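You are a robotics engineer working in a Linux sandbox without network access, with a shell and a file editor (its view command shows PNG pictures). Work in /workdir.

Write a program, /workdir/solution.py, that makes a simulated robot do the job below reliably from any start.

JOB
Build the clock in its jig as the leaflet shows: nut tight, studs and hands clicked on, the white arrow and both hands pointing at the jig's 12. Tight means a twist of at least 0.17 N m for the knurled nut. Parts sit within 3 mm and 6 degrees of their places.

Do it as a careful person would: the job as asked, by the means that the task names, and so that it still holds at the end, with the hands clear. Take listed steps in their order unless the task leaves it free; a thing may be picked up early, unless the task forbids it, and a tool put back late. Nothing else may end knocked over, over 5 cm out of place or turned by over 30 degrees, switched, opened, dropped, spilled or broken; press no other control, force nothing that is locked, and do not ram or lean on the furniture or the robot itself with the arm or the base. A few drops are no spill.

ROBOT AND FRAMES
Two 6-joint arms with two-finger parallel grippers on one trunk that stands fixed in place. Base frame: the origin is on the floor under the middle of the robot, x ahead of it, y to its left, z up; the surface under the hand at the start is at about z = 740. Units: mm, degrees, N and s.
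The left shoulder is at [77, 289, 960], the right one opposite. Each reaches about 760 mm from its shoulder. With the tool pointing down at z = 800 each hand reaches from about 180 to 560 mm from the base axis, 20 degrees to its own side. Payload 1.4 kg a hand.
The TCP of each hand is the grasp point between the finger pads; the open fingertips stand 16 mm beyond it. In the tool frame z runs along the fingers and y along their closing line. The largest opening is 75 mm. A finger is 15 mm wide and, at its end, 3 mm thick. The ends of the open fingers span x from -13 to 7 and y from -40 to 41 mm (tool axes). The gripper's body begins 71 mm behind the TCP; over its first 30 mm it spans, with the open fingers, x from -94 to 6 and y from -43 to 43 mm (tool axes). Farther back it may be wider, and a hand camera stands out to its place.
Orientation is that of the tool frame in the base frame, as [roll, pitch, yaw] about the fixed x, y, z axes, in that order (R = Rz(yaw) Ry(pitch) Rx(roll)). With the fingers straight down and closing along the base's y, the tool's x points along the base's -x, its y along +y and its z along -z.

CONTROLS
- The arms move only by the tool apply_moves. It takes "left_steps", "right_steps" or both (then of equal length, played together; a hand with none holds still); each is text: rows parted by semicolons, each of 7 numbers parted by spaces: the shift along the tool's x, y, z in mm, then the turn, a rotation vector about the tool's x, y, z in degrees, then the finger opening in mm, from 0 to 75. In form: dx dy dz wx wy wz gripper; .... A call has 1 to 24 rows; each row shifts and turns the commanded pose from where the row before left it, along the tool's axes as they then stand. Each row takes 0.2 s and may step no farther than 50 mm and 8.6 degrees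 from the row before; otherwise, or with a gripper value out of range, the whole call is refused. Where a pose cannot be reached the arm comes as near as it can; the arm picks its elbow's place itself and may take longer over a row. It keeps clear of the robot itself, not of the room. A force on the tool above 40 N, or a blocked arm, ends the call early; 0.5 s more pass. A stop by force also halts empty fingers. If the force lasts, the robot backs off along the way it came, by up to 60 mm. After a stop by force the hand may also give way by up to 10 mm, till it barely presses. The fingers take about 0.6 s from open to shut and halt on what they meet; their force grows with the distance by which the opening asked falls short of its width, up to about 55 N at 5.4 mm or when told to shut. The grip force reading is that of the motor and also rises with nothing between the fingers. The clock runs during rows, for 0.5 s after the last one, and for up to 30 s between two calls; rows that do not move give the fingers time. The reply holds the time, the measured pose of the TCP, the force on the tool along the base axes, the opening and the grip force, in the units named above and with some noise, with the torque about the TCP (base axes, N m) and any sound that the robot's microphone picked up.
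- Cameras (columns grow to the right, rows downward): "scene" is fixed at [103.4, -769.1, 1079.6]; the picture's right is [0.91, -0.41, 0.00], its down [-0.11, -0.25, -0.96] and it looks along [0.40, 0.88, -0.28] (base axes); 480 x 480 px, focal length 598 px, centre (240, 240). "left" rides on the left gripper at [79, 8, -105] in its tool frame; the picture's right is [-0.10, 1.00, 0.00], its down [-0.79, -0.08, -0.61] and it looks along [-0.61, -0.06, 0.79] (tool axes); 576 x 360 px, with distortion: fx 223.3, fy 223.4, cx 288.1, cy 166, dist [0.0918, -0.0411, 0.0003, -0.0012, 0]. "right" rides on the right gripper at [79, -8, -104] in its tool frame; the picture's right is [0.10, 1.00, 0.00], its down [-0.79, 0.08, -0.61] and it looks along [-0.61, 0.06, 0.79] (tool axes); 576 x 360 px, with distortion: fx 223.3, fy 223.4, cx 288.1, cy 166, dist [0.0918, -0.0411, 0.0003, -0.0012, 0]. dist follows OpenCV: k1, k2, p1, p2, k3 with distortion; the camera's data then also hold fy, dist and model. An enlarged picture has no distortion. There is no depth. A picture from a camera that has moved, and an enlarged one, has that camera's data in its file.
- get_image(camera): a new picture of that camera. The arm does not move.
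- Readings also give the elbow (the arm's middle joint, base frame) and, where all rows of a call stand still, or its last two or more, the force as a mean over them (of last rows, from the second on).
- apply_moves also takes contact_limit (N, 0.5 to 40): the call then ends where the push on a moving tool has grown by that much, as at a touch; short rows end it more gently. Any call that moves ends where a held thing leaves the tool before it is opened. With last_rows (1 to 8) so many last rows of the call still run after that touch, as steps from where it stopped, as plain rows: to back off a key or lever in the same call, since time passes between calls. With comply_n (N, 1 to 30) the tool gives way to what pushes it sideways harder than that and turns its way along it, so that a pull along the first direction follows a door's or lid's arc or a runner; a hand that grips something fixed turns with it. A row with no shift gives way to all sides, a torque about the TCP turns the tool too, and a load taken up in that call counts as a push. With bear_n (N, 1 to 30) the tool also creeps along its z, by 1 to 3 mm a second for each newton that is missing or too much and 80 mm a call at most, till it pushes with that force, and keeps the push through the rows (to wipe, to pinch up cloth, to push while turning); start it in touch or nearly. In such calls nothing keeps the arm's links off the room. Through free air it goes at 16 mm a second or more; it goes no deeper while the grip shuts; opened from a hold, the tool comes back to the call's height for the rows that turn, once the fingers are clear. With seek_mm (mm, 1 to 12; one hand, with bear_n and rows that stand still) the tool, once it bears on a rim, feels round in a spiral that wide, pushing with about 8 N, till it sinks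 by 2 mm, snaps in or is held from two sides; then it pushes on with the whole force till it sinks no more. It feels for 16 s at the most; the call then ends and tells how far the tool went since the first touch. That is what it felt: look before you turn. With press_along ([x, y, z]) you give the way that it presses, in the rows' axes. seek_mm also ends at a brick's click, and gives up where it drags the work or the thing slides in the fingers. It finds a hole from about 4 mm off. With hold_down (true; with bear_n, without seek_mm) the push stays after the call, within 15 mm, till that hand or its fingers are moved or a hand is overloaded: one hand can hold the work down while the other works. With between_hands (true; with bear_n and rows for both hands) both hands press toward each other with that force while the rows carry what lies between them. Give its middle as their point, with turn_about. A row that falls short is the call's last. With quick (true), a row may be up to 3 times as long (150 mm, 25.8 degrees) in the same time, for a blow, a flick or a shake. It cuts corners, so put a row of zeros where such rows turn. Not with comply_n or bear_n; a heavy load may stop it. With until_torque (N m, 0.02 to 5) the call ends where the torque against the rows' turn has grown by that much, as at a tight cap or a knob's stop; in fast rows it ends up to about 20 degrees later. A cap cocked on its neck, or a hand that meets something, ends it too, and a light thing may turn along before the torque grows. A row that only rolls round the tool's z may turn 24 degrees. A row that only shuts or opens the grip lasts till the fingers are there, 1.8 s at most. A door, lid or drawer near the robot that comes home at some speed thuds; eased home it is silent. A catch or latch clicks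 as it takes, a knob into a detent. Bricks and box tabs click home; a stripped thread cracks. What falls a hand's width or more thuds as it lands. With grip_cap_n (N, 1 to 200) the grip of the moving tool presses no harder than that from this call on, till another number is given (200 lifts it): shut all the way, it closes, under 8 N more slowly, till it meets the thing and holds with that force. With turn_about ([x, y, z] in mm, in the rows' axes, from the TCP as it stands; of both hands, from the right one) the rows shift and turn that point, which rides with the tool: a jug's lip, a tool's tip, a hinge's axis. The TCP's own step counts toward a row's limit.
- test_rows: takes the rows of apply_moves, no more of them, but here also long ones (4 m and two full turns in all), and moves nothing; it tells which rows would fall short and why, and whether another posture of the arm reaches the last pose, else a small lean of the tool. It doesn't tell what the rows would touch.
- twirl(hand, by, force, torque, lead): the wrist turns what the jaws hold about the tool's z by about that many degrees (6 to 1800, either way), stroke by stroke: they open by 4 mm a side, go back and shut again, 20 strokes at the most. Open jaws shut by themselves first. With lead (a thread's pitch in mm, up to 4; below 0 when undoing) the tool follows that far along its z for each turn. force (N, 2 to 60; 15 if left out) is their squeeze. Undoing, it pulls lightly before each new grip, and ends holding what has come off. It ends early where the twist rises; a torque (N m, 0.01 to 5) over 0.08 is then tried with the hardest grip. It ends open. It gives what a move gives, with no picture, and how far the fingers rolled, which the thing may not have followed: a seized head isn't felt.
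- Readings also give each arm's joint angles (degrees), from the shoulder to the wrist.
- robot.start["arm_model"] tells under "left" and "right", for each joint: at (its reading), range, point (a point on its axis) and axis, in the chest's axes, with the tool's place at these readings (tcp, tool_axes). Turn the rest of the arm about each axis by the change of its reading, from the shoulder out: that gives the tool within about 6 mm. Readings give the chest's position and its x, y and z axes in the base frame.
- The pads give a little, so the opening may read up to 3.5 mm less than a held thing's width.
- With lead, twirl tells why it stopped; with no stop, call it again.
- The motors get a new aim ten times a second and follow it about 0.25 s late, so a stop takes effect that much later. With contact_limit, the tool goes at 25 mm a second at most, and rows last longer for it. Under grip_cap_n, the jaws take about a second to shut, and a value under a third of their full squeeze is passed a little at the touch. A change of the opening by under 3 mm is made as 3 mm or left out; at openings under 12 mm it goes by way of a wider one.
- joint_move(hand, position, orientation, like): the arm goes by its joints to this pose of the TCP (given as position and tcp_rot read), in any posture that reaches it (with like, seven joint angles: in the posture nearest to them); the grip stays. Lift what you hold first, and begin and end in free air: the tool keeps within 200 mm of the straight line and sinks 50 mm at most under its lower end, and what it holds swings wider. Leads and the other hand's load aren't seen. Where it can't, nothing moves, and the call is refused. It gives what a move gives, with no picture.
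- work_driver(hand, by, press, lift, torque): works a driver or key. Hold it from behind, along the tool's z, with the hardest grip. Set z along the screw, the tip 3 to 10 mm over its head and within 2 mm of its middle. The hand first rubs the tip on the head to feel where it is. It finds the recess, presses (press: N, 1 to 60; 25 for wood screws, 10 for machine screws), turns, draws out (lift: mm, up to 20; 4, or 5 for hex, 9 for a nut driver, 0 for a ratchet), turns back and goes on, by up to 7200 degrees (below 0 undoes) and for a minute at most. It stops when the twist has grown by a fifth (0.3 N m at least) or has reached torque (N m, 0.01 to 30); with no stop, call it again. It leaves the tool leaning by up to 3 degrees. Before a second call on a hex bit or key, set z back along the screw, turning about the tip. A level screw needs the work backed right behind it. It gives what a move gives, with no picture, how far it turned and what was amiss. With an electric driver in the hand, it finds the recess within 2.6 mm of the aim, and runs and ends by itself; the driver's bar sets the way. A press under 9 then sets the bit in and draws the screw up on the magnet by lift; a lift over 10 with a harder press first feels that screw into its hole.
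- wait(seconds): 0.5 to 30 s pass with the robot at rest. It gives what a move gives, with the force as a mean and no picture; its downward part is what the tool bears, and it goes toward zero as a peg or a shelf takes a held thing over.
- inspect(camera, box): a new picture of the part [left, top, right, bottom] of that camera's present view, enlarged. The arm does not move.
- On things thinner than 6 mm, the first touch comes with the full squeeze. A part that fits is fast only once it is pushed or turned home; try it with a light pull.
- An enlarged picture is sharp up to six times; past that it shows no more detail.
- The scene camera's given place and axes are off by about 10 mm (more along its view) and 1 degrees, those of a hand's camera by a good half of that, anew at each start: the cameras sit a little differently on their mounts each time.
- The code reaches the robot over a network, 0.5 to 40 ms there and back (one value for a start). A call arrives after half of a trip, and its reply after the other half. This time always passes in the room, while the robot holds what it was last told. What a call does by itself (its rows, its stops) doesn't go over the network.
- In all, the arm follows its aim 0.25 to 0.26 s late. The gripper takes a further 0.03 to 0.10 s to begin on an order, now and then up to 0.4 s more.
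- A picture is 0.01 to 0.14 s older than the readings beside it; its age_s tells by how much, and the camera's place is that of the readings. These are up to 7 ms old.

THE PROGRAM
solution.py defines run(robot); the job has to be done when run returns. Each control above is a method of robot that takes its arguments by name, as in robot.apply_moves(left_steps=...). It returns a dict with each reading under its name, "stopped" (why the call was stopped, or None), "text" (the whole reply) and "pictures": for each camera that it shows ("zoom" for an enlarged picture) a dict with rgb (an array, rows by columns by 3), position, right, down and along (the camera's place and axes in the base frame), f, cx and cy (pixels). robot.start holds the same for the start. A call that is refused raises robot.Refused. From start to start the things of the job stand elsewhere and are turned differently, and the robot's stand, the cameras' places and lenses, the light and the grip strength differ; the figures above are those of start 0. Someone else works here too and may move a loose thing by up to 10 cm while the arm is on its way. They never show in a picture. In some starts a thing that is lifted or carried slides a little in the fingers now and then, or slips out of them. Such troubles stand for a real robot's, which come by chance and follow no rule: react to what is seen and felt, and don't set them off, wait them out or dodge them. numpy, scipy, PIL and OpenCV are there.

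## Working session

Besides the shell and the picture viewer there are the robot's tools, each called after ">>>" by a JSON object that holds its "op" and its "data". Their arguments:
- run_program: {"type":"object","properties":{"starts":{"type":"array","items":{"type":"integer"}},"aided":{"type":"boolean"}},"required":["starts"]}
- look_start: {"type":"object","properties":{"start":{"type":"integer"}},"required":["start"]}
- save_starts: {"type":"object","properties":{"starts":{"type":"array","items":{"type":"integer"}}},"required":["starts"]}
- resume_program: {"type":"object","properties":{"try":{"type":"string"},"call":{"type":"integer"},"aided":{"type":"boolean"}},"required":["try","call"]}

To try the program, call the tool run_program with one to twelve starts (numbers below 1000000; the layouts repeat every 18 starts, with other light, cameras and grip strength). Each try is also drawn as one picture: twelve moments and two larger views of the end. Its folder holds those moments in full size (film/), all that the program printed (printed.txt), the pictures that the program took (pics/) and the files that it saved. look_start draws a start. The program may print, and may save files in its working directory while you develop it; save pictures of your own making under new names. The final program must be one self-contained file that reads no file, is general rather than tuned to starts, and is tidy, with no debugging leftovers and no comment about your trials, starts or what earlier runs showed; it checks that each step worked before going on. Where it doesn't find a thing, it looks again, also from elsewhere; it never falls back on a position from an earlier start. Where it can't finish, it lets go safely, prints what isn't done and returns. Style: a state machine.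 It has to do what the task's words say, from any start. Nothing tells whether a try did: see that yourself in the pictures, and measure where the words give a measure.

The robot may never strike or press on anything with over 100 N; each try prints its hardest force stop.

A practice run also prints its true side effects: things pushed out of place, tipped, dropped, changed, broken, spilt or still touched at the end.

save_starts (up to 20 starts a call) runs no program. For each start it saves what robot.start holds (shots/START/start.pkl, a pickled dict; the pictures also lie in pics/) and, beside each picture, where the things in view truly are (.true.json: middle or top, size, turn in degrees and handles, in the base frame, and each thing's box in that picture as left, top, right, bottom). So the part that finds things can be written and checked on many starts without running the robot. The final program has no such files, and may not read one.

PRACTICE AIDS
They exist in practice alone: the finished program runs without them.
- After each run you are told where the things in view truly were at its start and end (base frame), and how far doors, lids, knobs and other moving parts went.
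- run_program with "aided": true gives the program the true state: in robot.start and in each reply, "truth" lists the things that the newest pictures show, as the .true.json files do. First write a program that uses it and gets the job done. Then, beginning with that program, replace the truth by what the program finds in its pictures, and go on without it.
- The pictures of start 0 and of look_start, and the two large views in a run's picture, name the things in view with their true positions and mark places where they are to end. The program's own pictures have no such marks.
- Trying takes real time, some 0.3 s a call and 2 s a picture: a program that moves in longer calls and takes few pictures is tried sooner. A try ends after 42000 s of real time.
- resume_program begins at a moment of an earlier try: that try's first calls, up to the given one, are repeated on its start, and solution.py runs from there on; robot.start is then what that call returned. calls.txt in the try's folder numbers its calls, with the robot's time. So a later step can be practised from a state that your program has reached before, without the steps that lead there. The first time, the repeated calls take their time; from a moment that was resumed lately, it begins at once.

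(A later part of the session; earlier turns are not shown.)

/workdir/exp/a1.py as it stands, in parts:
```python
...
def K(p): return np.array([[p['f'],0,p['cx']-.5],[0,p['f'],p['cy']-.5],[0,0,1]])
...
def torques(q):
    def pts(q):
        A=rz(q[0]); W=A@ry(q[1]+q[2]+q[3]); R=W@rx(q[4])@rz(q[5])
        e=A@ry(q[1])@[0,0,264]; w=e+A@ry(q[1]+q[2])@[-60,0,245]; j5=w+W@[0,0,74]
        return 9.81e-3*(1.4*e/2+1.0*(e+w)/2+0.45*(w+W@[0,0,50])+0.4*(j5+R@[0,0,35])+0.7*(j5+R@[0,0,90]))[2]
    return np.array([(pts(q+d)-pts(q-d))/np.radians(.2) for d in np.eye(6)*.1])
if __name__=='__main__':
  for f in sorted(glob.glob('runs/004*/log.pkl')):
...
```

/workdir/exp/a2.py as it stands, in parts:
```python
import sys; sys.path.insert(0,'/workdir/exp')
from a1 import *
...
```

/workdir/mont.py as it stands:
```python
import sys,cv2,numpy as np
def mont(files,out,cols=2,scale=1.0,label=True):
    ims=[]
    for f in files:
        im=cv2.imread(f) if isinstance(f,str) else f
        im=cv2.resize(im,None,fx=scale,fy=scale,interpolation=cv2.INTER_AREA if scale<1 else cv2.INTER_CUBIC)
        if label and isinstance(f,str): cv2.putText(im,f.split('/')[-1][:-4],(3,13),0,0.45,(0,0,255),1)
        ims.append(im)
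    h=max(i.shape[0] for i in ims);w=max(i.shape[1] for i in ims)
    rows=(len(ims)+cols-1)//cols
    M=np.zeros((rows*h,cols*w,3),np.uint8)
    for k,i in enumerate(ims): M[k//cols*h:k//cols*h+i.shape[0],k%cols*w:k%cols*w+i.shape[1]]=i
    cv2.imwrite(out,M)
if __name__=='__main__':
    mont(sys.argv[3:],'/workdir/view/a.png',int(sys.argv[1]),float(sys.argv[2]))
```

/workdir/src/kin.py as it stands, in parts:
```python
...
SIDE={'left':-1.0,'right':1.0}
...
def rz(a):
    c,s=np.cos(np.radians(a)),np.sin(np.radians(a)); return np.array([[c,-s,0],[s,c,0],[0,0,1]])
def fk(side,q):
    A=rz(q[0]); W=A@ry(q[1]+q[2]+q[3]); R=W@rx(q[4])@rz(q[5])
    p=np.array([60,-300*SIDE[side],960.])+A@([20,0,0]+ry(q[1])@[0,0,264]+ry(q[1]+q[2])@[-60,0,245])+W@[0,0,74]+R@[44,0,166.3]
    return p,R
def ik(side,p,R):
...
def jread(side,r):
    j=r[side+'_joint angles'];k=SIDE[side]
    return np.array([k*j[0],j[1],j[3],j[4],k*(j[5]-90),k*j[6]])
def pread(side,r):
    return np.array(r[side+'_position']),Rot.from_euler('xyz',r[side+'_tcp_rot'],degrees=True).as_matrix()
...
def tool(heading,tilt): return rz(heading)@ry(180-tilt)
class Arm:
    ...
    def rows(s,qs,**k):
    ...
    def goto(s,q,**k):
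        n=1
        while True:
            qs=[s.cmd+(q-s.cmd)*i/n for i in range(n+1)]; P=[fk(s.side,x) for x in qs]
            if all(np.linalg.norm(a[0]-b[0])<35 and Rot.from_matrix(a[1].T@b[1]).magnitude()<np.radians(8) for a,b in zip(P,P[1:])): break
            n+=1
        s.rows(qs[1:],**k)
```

View /workdir/view/a.png

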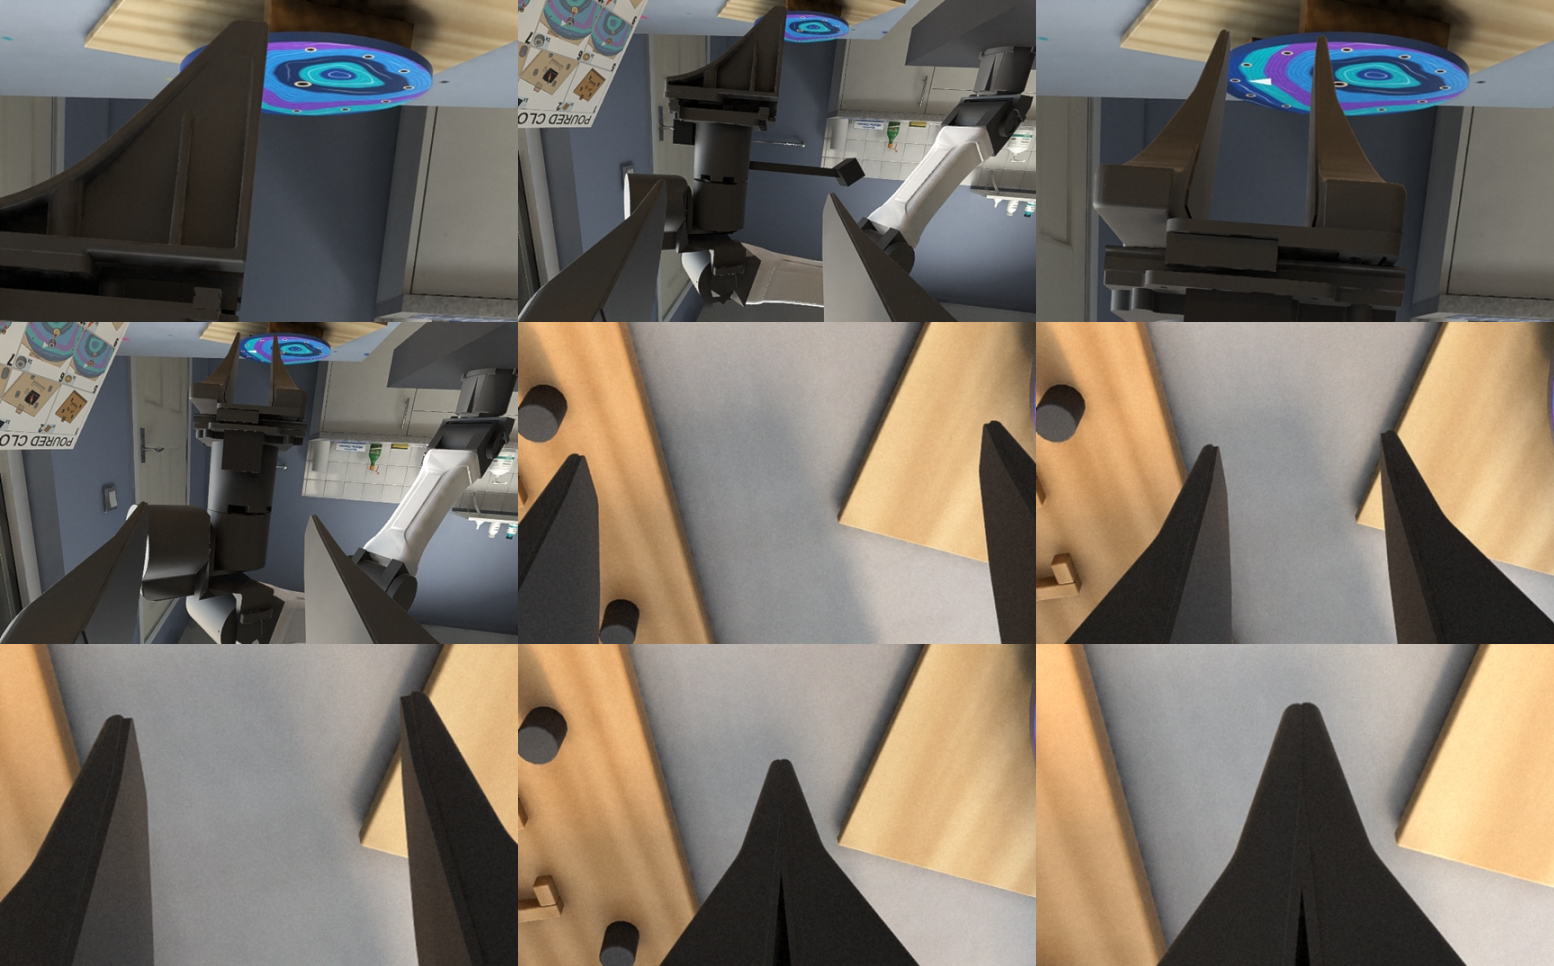

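View /workdir/view/b.png

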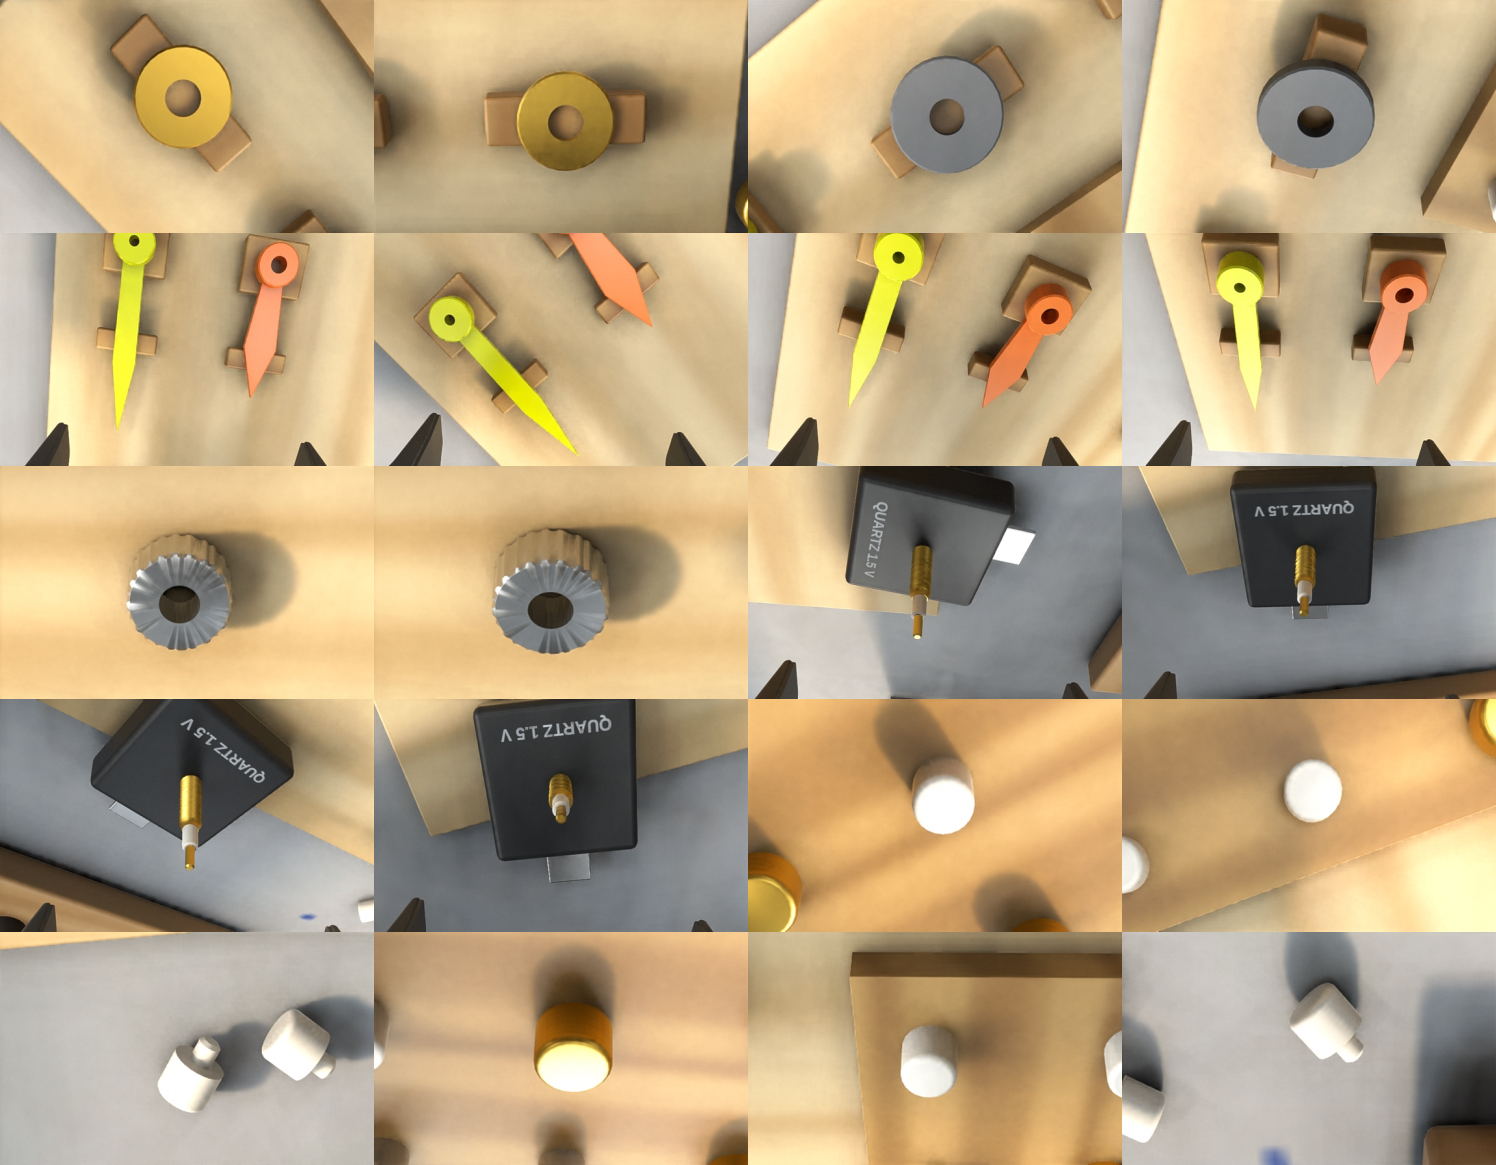

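```bash
cd /workdir; cat > exp/a3.py <<'E'
import sys; sys.path.insert(0,'/workdir/exp');sys.path.insert(0,'/workdir')
from a1 import *
from mont import mont
T,log=pickle.load(open('runs/006_start11/log.pkl','rb')); TT={t['name']:t for t in T}
RM={'left':Rot.from_matrix(np.reshape([-0.0982,-0.7866,-0.6096,0.9952,-0.0775,-0.0602,0,-0.6126,0.7904],(3,3))).as_matrix()}
RM['right']=np.diag([1,-1,1])@RM['left']@np.diag([-1,1,1])
def toolp(side,x,q):
    t=torques(q); p,R=fk(side,q+x[:6]+t*[0,-.04,-.08,-.3,-.6,0]+np.tanh(t/.05)*[0,0,0,-.12,-.07,0]); b=np.array([60,-300*SIDE[side],960]); B=Rot.from_rotvec([*x[15:17],0],degrees=True).as_matrix()
    return B@(p-b)+b+x[12:15],B@R
def cam(side,x,q):
    p,R=toolp(side,x,q); return p+R@([79.24,-7.75*SIDE[side],-104.9]+x[6:9]),R@Rot.from_rotvec(x[9:12],degrees=True).as_matrix()@RM[side]
def proj(l,x,P):
    p,R=cam(l['side'],x,l['q']); X=(P-p)@R; return ((X/X[...,2:])@K(l['pic']).T)[...,:2]
def holes(rgb):
    g=rgb[...,0].astype(np.float32); bg=cv2.medianBlur(rgb[...,0].copy(),31); n,lab,st,c=cv2.connectedComponentsWithStats(((g<.55*bg)&(bg>100)).astype(np.uint8))
    return np.array([c[i] for i in range(1,n) if 15<st[i,4]<160 and st[i,4]>.65*st[i,2]*st[i,3] and g[lab==i].min()<70])
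X={}
for side,tag in(('left','face'),('right','rack')):
    if tag=='face':
        a=np.radians(30*np.arange(12)); M=np.vstack([84*np.c_[np.cos(a),np.sin(a),0*a],[0,0,0]]); g0=np.array([369,503,-93.]); z=785
    else:
        M=np.array([[i,j,0.] for i in(-44,0,44) for j in(-66,-22,22,66)]); g0=np.array([272.5,-155,1.2]); z=757
    W=lambda g:M@rz(g[2]).T+[g[0],g[1],z]
    obs=[]
    for l in log:
        if l['tag']!=tag: continue
        d=(rings if tag=='face' else holes)(l['pic']['rgb'])[:,:2]; uv=proj(l,np.zeros(17),W(g0))
        best=max(((np.exp(-np.linalg.norm(uv[:,None]+(b-a)-d[None],axis=2).min(1)**2/200).sum()-np.linalg.norm(b-a)/100,tuple(b-a)) for a in uv for b in d))
        D=np.linalg.norm(uv[:,None]+best[1]-d[None],axis=2); k=D.min(1)<15; obs.append((l,k,d[D.argmin(1)[k]]))
    sig=np.array([1,1,1,3,3,3,4,4,4,.5,.5,.5,10,10,10,.5,1,.3,.3,.3])
    f=lambda y:np.concatenate([y/sig*.5]+[(proj(l,y,W(g0+y[17:])[k])-uv).ravel() for l,k,uv in obs])
    s=least_squares(f,np.zeros(20),loss='soft_l1'); X[side]=s.x; print(side,np.median(np.abs(s.fun)),s.x)
pickle.dump(X,open('exp/X11.pkl','wb'))
def rect(l,c,yaw,z,half,ppm,step=5):
    hx,hy=half
    gx,gy=np.meshgrid(np.arange(-hx*ppm,hx*ppm+1)/ppm,-np.arange(-hy*ppm,hy*ppm+1)/ppm)
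    P=np.stack([gx,gy,0*gx],-1)@(rz(yaw) if np.isscalar(yaw) else yaw).T+[c[0],c[1],z]; uv=proj(l,X[l['side']],P).astype(np.float32)
    im=cv2.remap(l['pic']['rgb'][:,:,::-1].copy(),uv[...,0],uv[...,1],cv2.INTER_CUBIC); o=im.copy()
    for k in range(-200,201,step):
        col=(0,0,255) if k==0 else (255,0,0) if k%(2*step)==0 else (0,160,0)
        cv2.line(o,(int((k+hx)*ppm),0),(int((k+hx)*ppm),9999),col,1); cv2.line(o,(0,int((hy-k)*ppm)),(9999,int((hy-k)*ppm)),col,1)
    im=cv2.addWeighted(im,.7,o,.3,0)
    for k in range(-200,201,2*step):
        cv2.putText(im,str(k),(int((k+hx)*ppm)-8,10),0,.35,(0,0,160),1); cv2.putText(im,str(k),(0,int((hy-k)*ppm)+4),0,.35,(0,0,160),1)
    return im
if __name__=='__main__':
    mont([rect(log[47],(418,140),0,760,(130,110),3,10),rect(log[48],(418,140),0,780,(130,110),3,10),rect(log[12],(272.5+70,-155-30),1.2,757,(170,145),2.3,10),rect(log[49],(418,140),0,788,(130,110),3,10)],'view/a.png',2)
E
python3 exp/a3.py
```

```text
left 0.3063193930428838 [-1.06  0.42 -0.05  3.28 -3.11  2.11 -2.6  -1.55  3.84  0.06 -0.69  0.1  14.42 -3.9  -0.28 -0.27 -0.79 -0.01  0.    0.03]
right 0.46128923497178675 [ 0.11  1.35 -0.11 -0.23  0.61  1.82  0.21 -2.78 -2.93 -0.74 -0.27  0.14 -0.14  0.21 -0.48  0.24 -1.59  0.   -0.   -0.01]
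```

View /workdir/view/a.png

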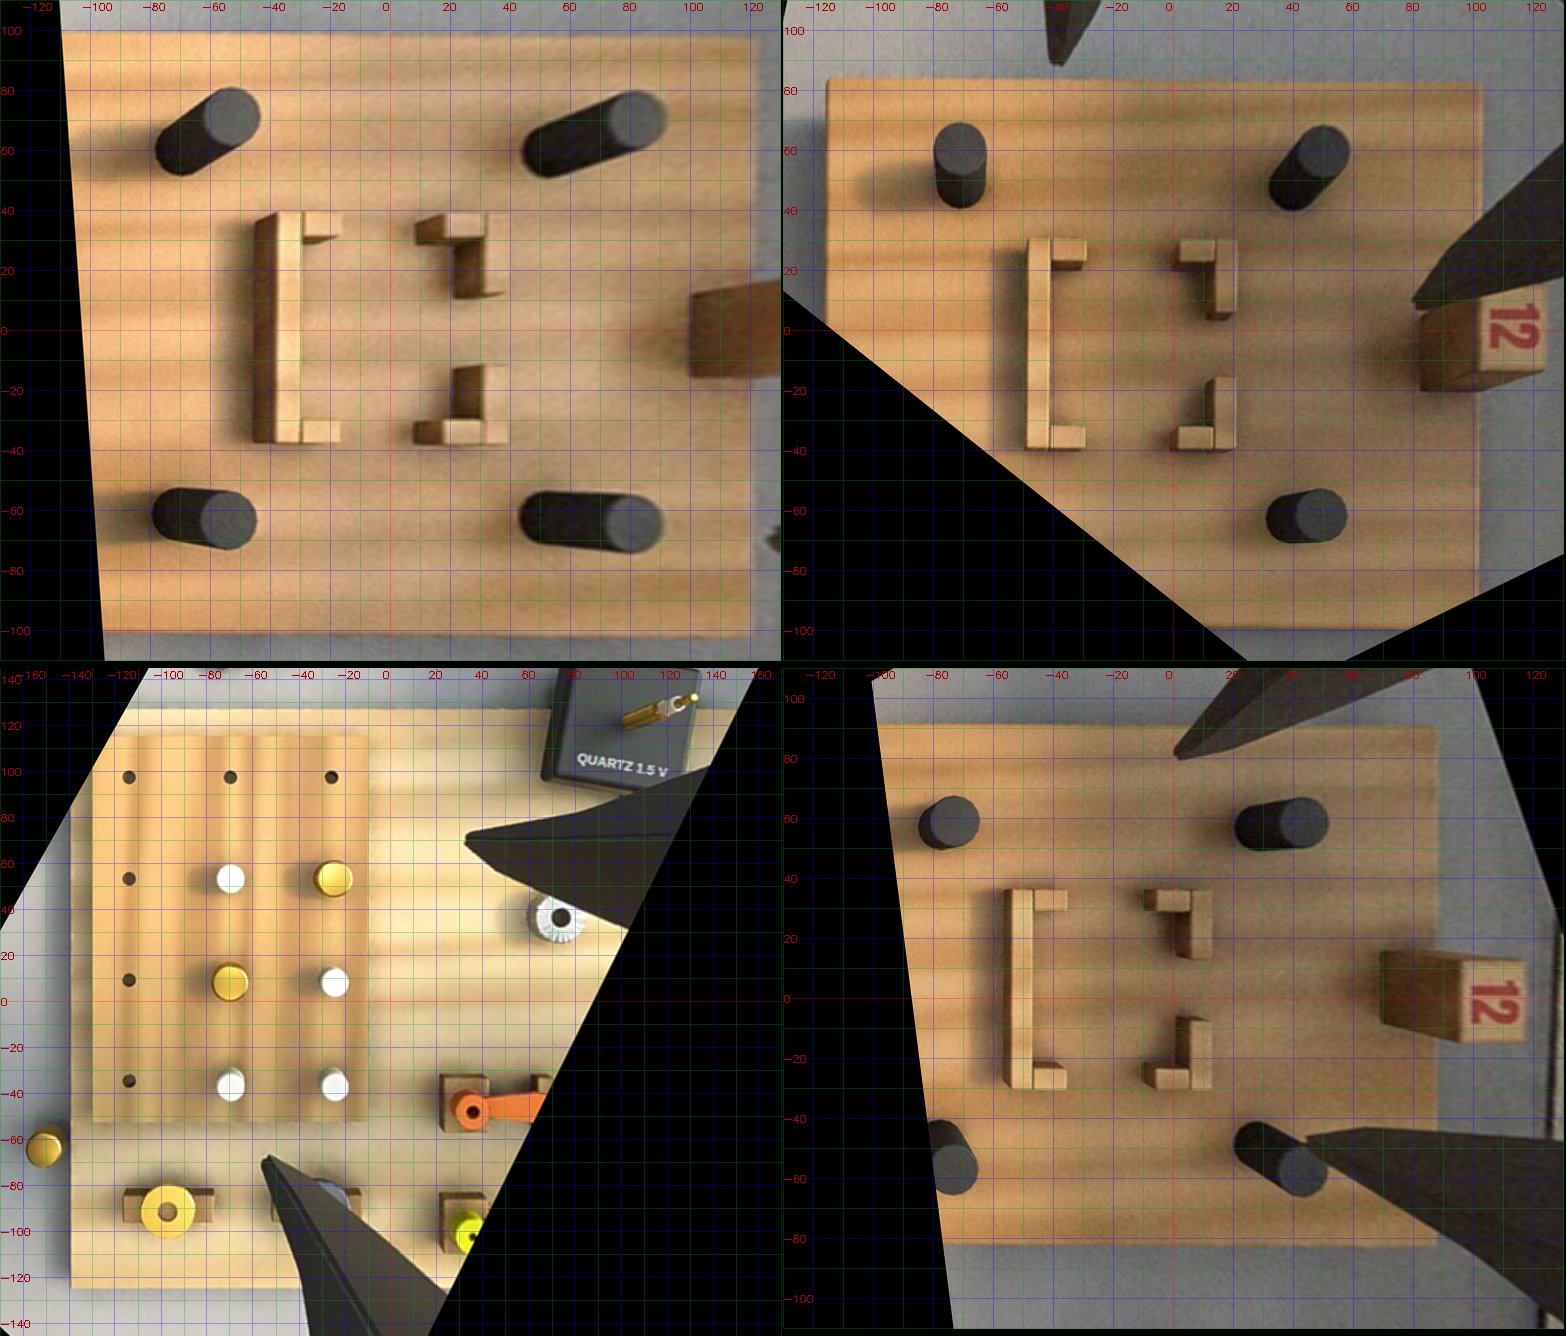

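```bash
cd /workdir
cat > exp/e3.py <<'E'
def run(robot):
    A=Arm(robot,'right'); log=[]
    def rec(tag): log.append(dict(tag=tag,cmd=A.cmd.copy(),q=A.q,r={k:v for k,v in A.r.items() if k.startswith('right') or k in('t','stopped')}))
    amp=np.array([.7,1.2,-.9,1.6,1.4,1.4])
    def go(q):
        A.goto(q); A.rows([q+amp*(-1)**i*(1-i/8) for i in range(9)]); rec('go')
    A.gap=0
    for p,R in (([380,-430,800.],tool(-20,0)),([630,-420,800.],tool(-12,30))):
        q0=ik('right',np.array(p),R); go(q0)
        sg=np.array([1,1,-1,1,1,1])
        for k in list(range(1,11))+list(range(9,-11,-1))+list(range(-9,1)):
            A.rows([q0+sg*k*.15]); rec('step')
        q1=ik('right',np.array(p)-[0,0,42],R); A.goto(q1); rec('near')
        for k in range(1,12):
            q=ik('right',np.array(p)-[0,0,42+5*k],R); A.rows([q,q,q]); rec('press')
            if A.r['stopped'] or abs(A.r['right_wrist_force'][2])>25: break
        A.goto(q0); rec('up')
    pickle.dump(log,open('log.pkl','wb'))
E
cat src/kin.py exp/e3.py > solution.py
```

```text
(no output)
```

>>> {"op": "run_program", "data": {"starts": [11,8], "aided": true}}

```text
start 11: the program ran to its end; ended at 95 s after 110 calls; force stops 0; side effects: none; picture: runs/007_start11/film.png
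truly, at the start (base frame, mm): clock jig middle [418.0, 140.0, 764.0], turned -90.0 degrees; clock movement middle [440.0, -55.0, 777.0], turned -9.0 degrees; rubber gasket middle [313.0, -276.0, 759.0], turned -89.0 degrees; poured clock face middle [369.0, 503.0, 782.0], turned -93.0 degrees; brass washer middle [248.0, -278.0, 758.0], turned -89.0 degrees; knurled nut middle [415.0, -147.0, 754.0], turned -13.0 degrees; quarter stud middle [200.0, -62.0, 757.0], turned -65.0 degrees; hour stud middle [272.0, -133.0, 759.0], turned -89.0 degrees; hour stud middle [317.0, -176.0, 759.0], turned -89.0 degrees; quarter stud middle [193.0, -254.0, 748.0], turned 29.0 degrees; hour stud middle [290.0, -27.0, 746.0], turned 146.0 degrees; hour stud middle [192.0, 46.0, 746.0], turned 169.0 degrees; quarter stud middle [273.0, -177.0, 759.0], turned -89.0 degrees; hour stud middle [318.0, -220.0, 759.0], turned -89.0 degrees; hour stud middle [274.0, 19.0, 746.0], turned -139.0 degrees; quarter stud middle [316.0, -132.0, 759.0], turned -89.0 degrees
truly, at the end (base frame, mm): clock jig middle [418.0, 140.0, 764.0], turned -90.0 degrees; clock movement middle [440.0, -55.0, 777.0], turned -9.0 degrees; rubber gasket middle [313.0, -276.0, 759.0], turned -89.0 degrees; poured clock face middle [369.0, 503.0, 782.0], turned -93.0 degrees; brass washer middle [248.0, -278.0, 758.0], turned -89.0 degrees; knurled nut middle [415.0, -147.0, 754.0], turned -13.0 degrees; quarter stud middle [200.0, -62.0, 757.0], turned -65.0 degrees; hour stud middle [272.0, -133.0, 759.0], turned -89.0 degrees; hour stud middle [317.0, -176.0, 759.0], turned -89.0 degrees; quarter stud middle [193.0, -254.0, 748.0], turned 29.0 degrees; hour stud middle [290.0, -27.0, 746.0], turned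 146.0 degrees; hour stud middle [192.0, 46.0, 746.0], turned 169.0 degrees; quarter stud middle [273.0, -177.0, 759.0], turned -89.0 degrees; hour stud middle [318.0, -220.0, 759.0], turned -89.0 degrees; hour stud middle [274.0, 19.0, 746.0], turned -139.0 degrees; quarter stud middle [316.0, -132.0, 759.0], turned -89.0 degrees

start 8: the program ran to its end; ended at 95 s after 110 calls; force stops 0; side effects: none; picture: runs/007_start8/film.png
truly, at the start (base frame, mm): clock jig middle [432.0, 262.0, 764.0], turned -8.0 degrees; clock movement middle [488.0, 43.0, 777.0], turned -161.0 degrees; rubber gasket middle [360.0, -147.0, 759.0], turned -91.0 degrees; poured clock face middle [429.0, 561.0, 782.0], turned -71.0 degrees; brass washer middle [295.0, -145.0, 758.0], turned -91.0 degrees; knurled nut middle [512.0, -50.0, 754.0], turned -91.0 degrees; quarter stud middle [255.0, 89.0, 748.0], turned -144.0 degrees; hour stud middle [325.0, -2.0, 759.0], turned -91.0 degrees; hour stud middle [368.0, -47.0, 759.0], turned -91.0 degrees; quarter stud middle [222.0, -91.0, 748.0], turned 146.0 degrees; hour stud middle [429.0, 94.0, 748.0], turned 95.0 degrees; hour stud middle [209.0, 41.0, 746.0], turned 78.0 degrees; quarter stud middle [324.0, -46.0, 759.0], turned -91.0 degrees; hour stud middle [383.0, -119.0, 755.0], turned -178.0 degrees; hour stud middle [325.0, 42.0, 759.0], turned -91.0 degrees; quarter stud middle [412.0, -31.0, 757.0], turned -42.0 degrees
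truly, at the end (base frame, mm): clock jig middle [432.0, 262.0, 764.0], turned -8.0 degrees; clock movement middle [488.0, 43.0, 777.0], turned -161.0 degrees; rubber gasket middle [360.0, -147.0, 759.0], turned -91.0 degrees; poured clock face middle [429.0, 561.0, 782.0], turned -71.0 degrees; brass washer middle [295.0, -145.0, 758.0], turned -91.0 degrees; knurled nut middle [512.0, -50.0, 754.0], turned -91.0 degrees; quarter stud middle [255.0, 89.0, 748.0], turned -144.0 degrees; hour stud middle [325.0, -2.0, 759.0], turned -91.0 degrees; hour stud middle [368.0, -47.0, 759.0], turned -91.0 degrees; quarter stud middle [222.0, -91.0, 748.0], turned 146.0 degrees; hour stud middle [429.0, 94.0, 748.0], turned 95.0 degrees; hour stud middle [209.0, 41.0, 746.0], turned 78.0 degrees; quarter stud middle [324.0, -46.0, 759.0], turned -91.0 degrees; hour stud middle [383.0, -119.0, 755.0], turned -178.0 degrees; hour stud middle [325.0, 42.0, 759.0], turned -91.0 degrees; quarter stud middle [412.0, -31.0, 757.0], turned -42.0 degrees
```

```bash
cd /workdir; cat > exp/a4.py <<'E'
import sys; sys.path.insert(0,'/workdir/exp')
from a1 import *
def jac(side,q):
    p,R=fk(side,q); J=[]
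    for d in np.eye(6)*.01:
        p2,R2=fk(side,q+d); J.append([*(p2-p)/1000,*Rot.from_matrix(R2@R.T).as_rotvec()])
    return np.array(J).T/np.radians(.01)
def fine(side,r):
    q0=jread(side,r); pr,Rr=pread(side,r)
    return least_squares(lambda q:np.r_[(q-q0)/.04,(fk(side,q)[0]-pr)/.1,Rot.from_matrix(fk(side,q)[1]@Rr.T).as_rotvec(degrees=True)/.04],q0).x
if __name__=='__main__':
  im=np.full((800,1500,3),255,np.uint8)
  for n,f in enumerate(sorted(glob.glob('runs/007*/log.pkl'))):
    log=pickle.load(open(f,'rb')); U=[];Tq=[]
    for l in log:
        l['q']=fine('right',l['r']); u=l['cmd']-l['q']; t=-jac('right',l['q']).T@[*l['r'].get('right_mean force',l['r']['right_wrist_force']),*l['r']['right_wrist_torque']]
        if not l['r']['stopped']: U.append(u);Tq.append(t)
        if l['tag']!='step' and n==0: print(l['tag'],l['r']['right_position'],l['r']['right_wrist_force'],u,t,l['r']['stopped'])
    U=np.array(U);Tq=np.array(Tq); print('Kp Nm/rad',[np.polyfit(np.radians(U[:,j]),Tq[:,j],1).round(2) for j in range(6)])
    S=[l for l in log if l['tag']=='step']
    for h in (0,1):
        s=S[h*40:h*40+40]; c=np.array([l['cmd'] for l in s]); q=np.array([l['q'] for l in s]); q-=c[-1]; c=c-c[-1]
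        for j in range(6):
            o=np.array([125+250*j,100+200*(2*n+h)]); P=(np.c_[c[:,j],-q[:,j]]*75+o).astype(np.int32)
            cv2.line(im,tuple(o+[-75,75]),tuple(o+[75,-75]),(200,200,200)); cv2.line(im,tuple(o+[-75,0]),tuple(o+[75,0]),(200,200,200))
            cv2.polylines(im,[P],False,(200,0,0),1); [cv2.circle(im,tuple(p),2,(0,0,200),-1) for p in P]
  cv2.imwrite('view/a.png',im)
E
python3 exp/a4.py
```

```text
go [380.1, -428.8, 800.4] [0.9, 0.0, -0.4] [-0.16  0.14 -0.14  0.03 -0.   -0.27] [-0.1  -0.03  0.21  0.19  0.05 -0.03] None
near [382.0, -431.4, 764.4] [0.0, 0.1, 0.3] [ 0.34  0.85  0.37 -0.74  0.66  0.53] [-0.06  0.05 -0.01 -0.06  0.04  0.03] None
press [381.8, -431.3, 758.6] [-0.4, -0.8, 0.3] [ 0.35  0.62  0.52 -0.88  0.7   0.54] [ 0.07  0.23  0.05 -0.11  0.01 -0.  ] None
press [382.7, -431.7, 755.6] [-0.1, -0.1, 3.3] [ 0.34  0.89  0.66 -1.13  0.66  0.53] [ 0.28  1.06  0.44 -0.19 -0.07 -0.  ] None
press [382.7, -431.7, 755.3] [-1.2, -0.4, 6.7] [ 0.32  1.56  0.78 -1.91  0.61  0.52] [ 0.22  2.02  0.89 -0.35 -0.08  0.03] None
press [382.8, -431.8, 755.0] [-1.1, -0.7, 9.2] [ 0.33  2.26  0.82 -2.65  0.61  0.53] [ 0.27  2.56  0.92 -0.59 -0.11  0.02] None
press [382.7, -431.8, 754.7] [-1.1, 0.5, 11.0] [ 0.33  2.94  0.9  -3.44  0.61  0.53] [ 0.14  3.44  1.15 -0.85 -0.09  0.08] None
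press [382.7, -431.9, 754.5] [-2.6, 0.5, 14.7] [ 0.34  3.66  0.96 -4.21  0.6   0.54] [ 0.23  4.38  1.21 -1.31 -0.08  0.01] None
press [382.7, -431.9, 754.2] [-3.4, 0.7, 16.1] [ 0.34  4.36  1.01 -4.98  0.6   0.54] [ 0.08  4.93  1.32 -1.49 -0.03  0.04] None
press [382.7, -432.0, 753.8] [-4.1, 0.3, 18.4] [ 0.35  4.96  1.21 -5.94  0.6   0.54] [ 0.2   5.74  1.53 -1.71 -0.1   0.03] None
press [382.8, -432.0, 753.5] [-3.5, 0.2, 22.2] [ 0.35  5.57  1.41 -6.89  0.6   0.54] [ 0.32  6.82  1.97 -1.85 -0.15  0.02] None
press [382.7, -431.8, 753.2] [-4.7, -0.2, 25.0] [ 0.33  6.13  1.66 -7.95  0.6   0.53] [ 0.25  7.55  2.2  -1.98 -0.1  -0.01] None
press [382.8, -431.9, 752.9] [-3.8, 1.6, 27.3] [ 0.32  6.66  1.99 -9.08  0.55  0.52] [ 0.18  8.53  2.64 -2.13 -0.05  0.01] None
up [377.5, -429.2, 795.2] [0.4, -1.0, -1.7] [ 0.24 -0.49 -0.54  0.54  0.54  0.43] [ 0.26 -0.39  0.03  0.29 -0.13  0.05] None
go [629.1, -419.4, 798.2] [-1.6, 0.2, 0.1] [-0.07 -0.08 -0.19  0.03 -0.18 -0.22] [ 0.06 -0.2  -0.42 -0.36 -0.03  0.03] None
near [632.4, -420.8, 768.8] [-0.1, 0.3, 0.8] [ 0.13  1.06  0.2  -0.54  0.39  0.07] [-0.17  0.36  0.15 -0.03  0.07 -0.01] None
press [632.5, -420.7, 764.8] [-0.1, -0.3, 1.1] [ 0.12  1.21  0.14 -0.59  0.39  0.06] [ 0.08  0.51  0.35  0.12 -0.01  0.05] None
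press [632.3, -420.7, 759.2] [0.4, 0.4, 1.7] [ 0.13  1.18  0.08 -0.57  0.41  0.11] [0.16 0.58 0.38 0.11 0.   0.  ] None
press [632.5, -420.7, 758.3] [-3.8, -0.5, 2.5] [ 0.12  1.61  0.19 -1.1   0.41  0.11] [ 0.27  1.01 -0.15 -0.6  -0.06  0.03] None
press [632.5, -420.8, 758.0] [-4.0, 0.2, 5.1] [ 0.12  2.13  0.26 -1.67  0.36  0.1 ] [ 0.28  2.11  0.61 -0.33 -0.06  0.01] None
press [632.6, -420.9, 757.6] [-4.5, 0.8, 6.4] [ 0.13  2.66  0.31 -2.25  0.36  0.11] [ 0.13  2.76  0.78 -0.44  0.01  0.  ] None
press [632.5, -420.9, 757.3] [-5.6, 0.3, 7.6] [ 0.13  3.21  0.33 -2.84  0.36  0.11] [ 0.49  3.45  0.9  -0.61 -0.12  0.07] None
press [632.6, -420.5, 756.9] [-6.9, 1.0, 9.3] [ 0.08  3.78  0.3  -3.4   0.3   0.04] [ 0.15  3.79  0.72 -0.95 -0.05  0.04] None
press [632.6, -420.6, 756.5] [-8.0, 1.4, 12.2] [ 0.08  4.34  0.27 -3.92  0.25  0.03] [ 0.16  4.24  0.59 -1.28 -0.07  0.02] None
press [632.6, -420.6, 756.3] [-10.0, 1.8, 13.4] [ 0.08  4.94  0.2  -4.46  0.26  0.08] [ 0.18  4.86  0.56 -1.58 -0.01  0.02] None
press [632.6, -420.7, 755.9] [-12.2, 2.4, 14.5] [ 0.09  5.47  0.29 -5.17  0.26  0.09] [ 0.27  6.14  0.96 -1.75 -0.06  0.04] None
press [632.7, -421.0, 755.7] [-13.3, 2.3, 18.1] [ 0.11  5.97  0.44 -5.91  0.26  0.1 ] [ 0.24  7.14  1.29 -1.85 -0.06  0.05] None
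up [623.6, -418.6, 781.0] [2.6, -0.3, -1.3] [ 0.07 -1.81 -0.22 -0.02  0.24 -0.02] [-0.18 -0.21  0.4   0.56  0.08  0.01] None
Kp Nm/rad [array([24.17,  0.03]), array([55.77,  0.22]), array([46.13,  0.14]), array([15.28,  0.05]), array([-4.28, -0.01]), array([3.82, 0.01])]
Kp Nm/rad [array([21.38,  0.03]), array([54.83,  0.1 ]), array([52.31,  0.12]), array([15.61, -0.02]), array([-2.45, -0.01]), array([4.45, 0.01])]
```

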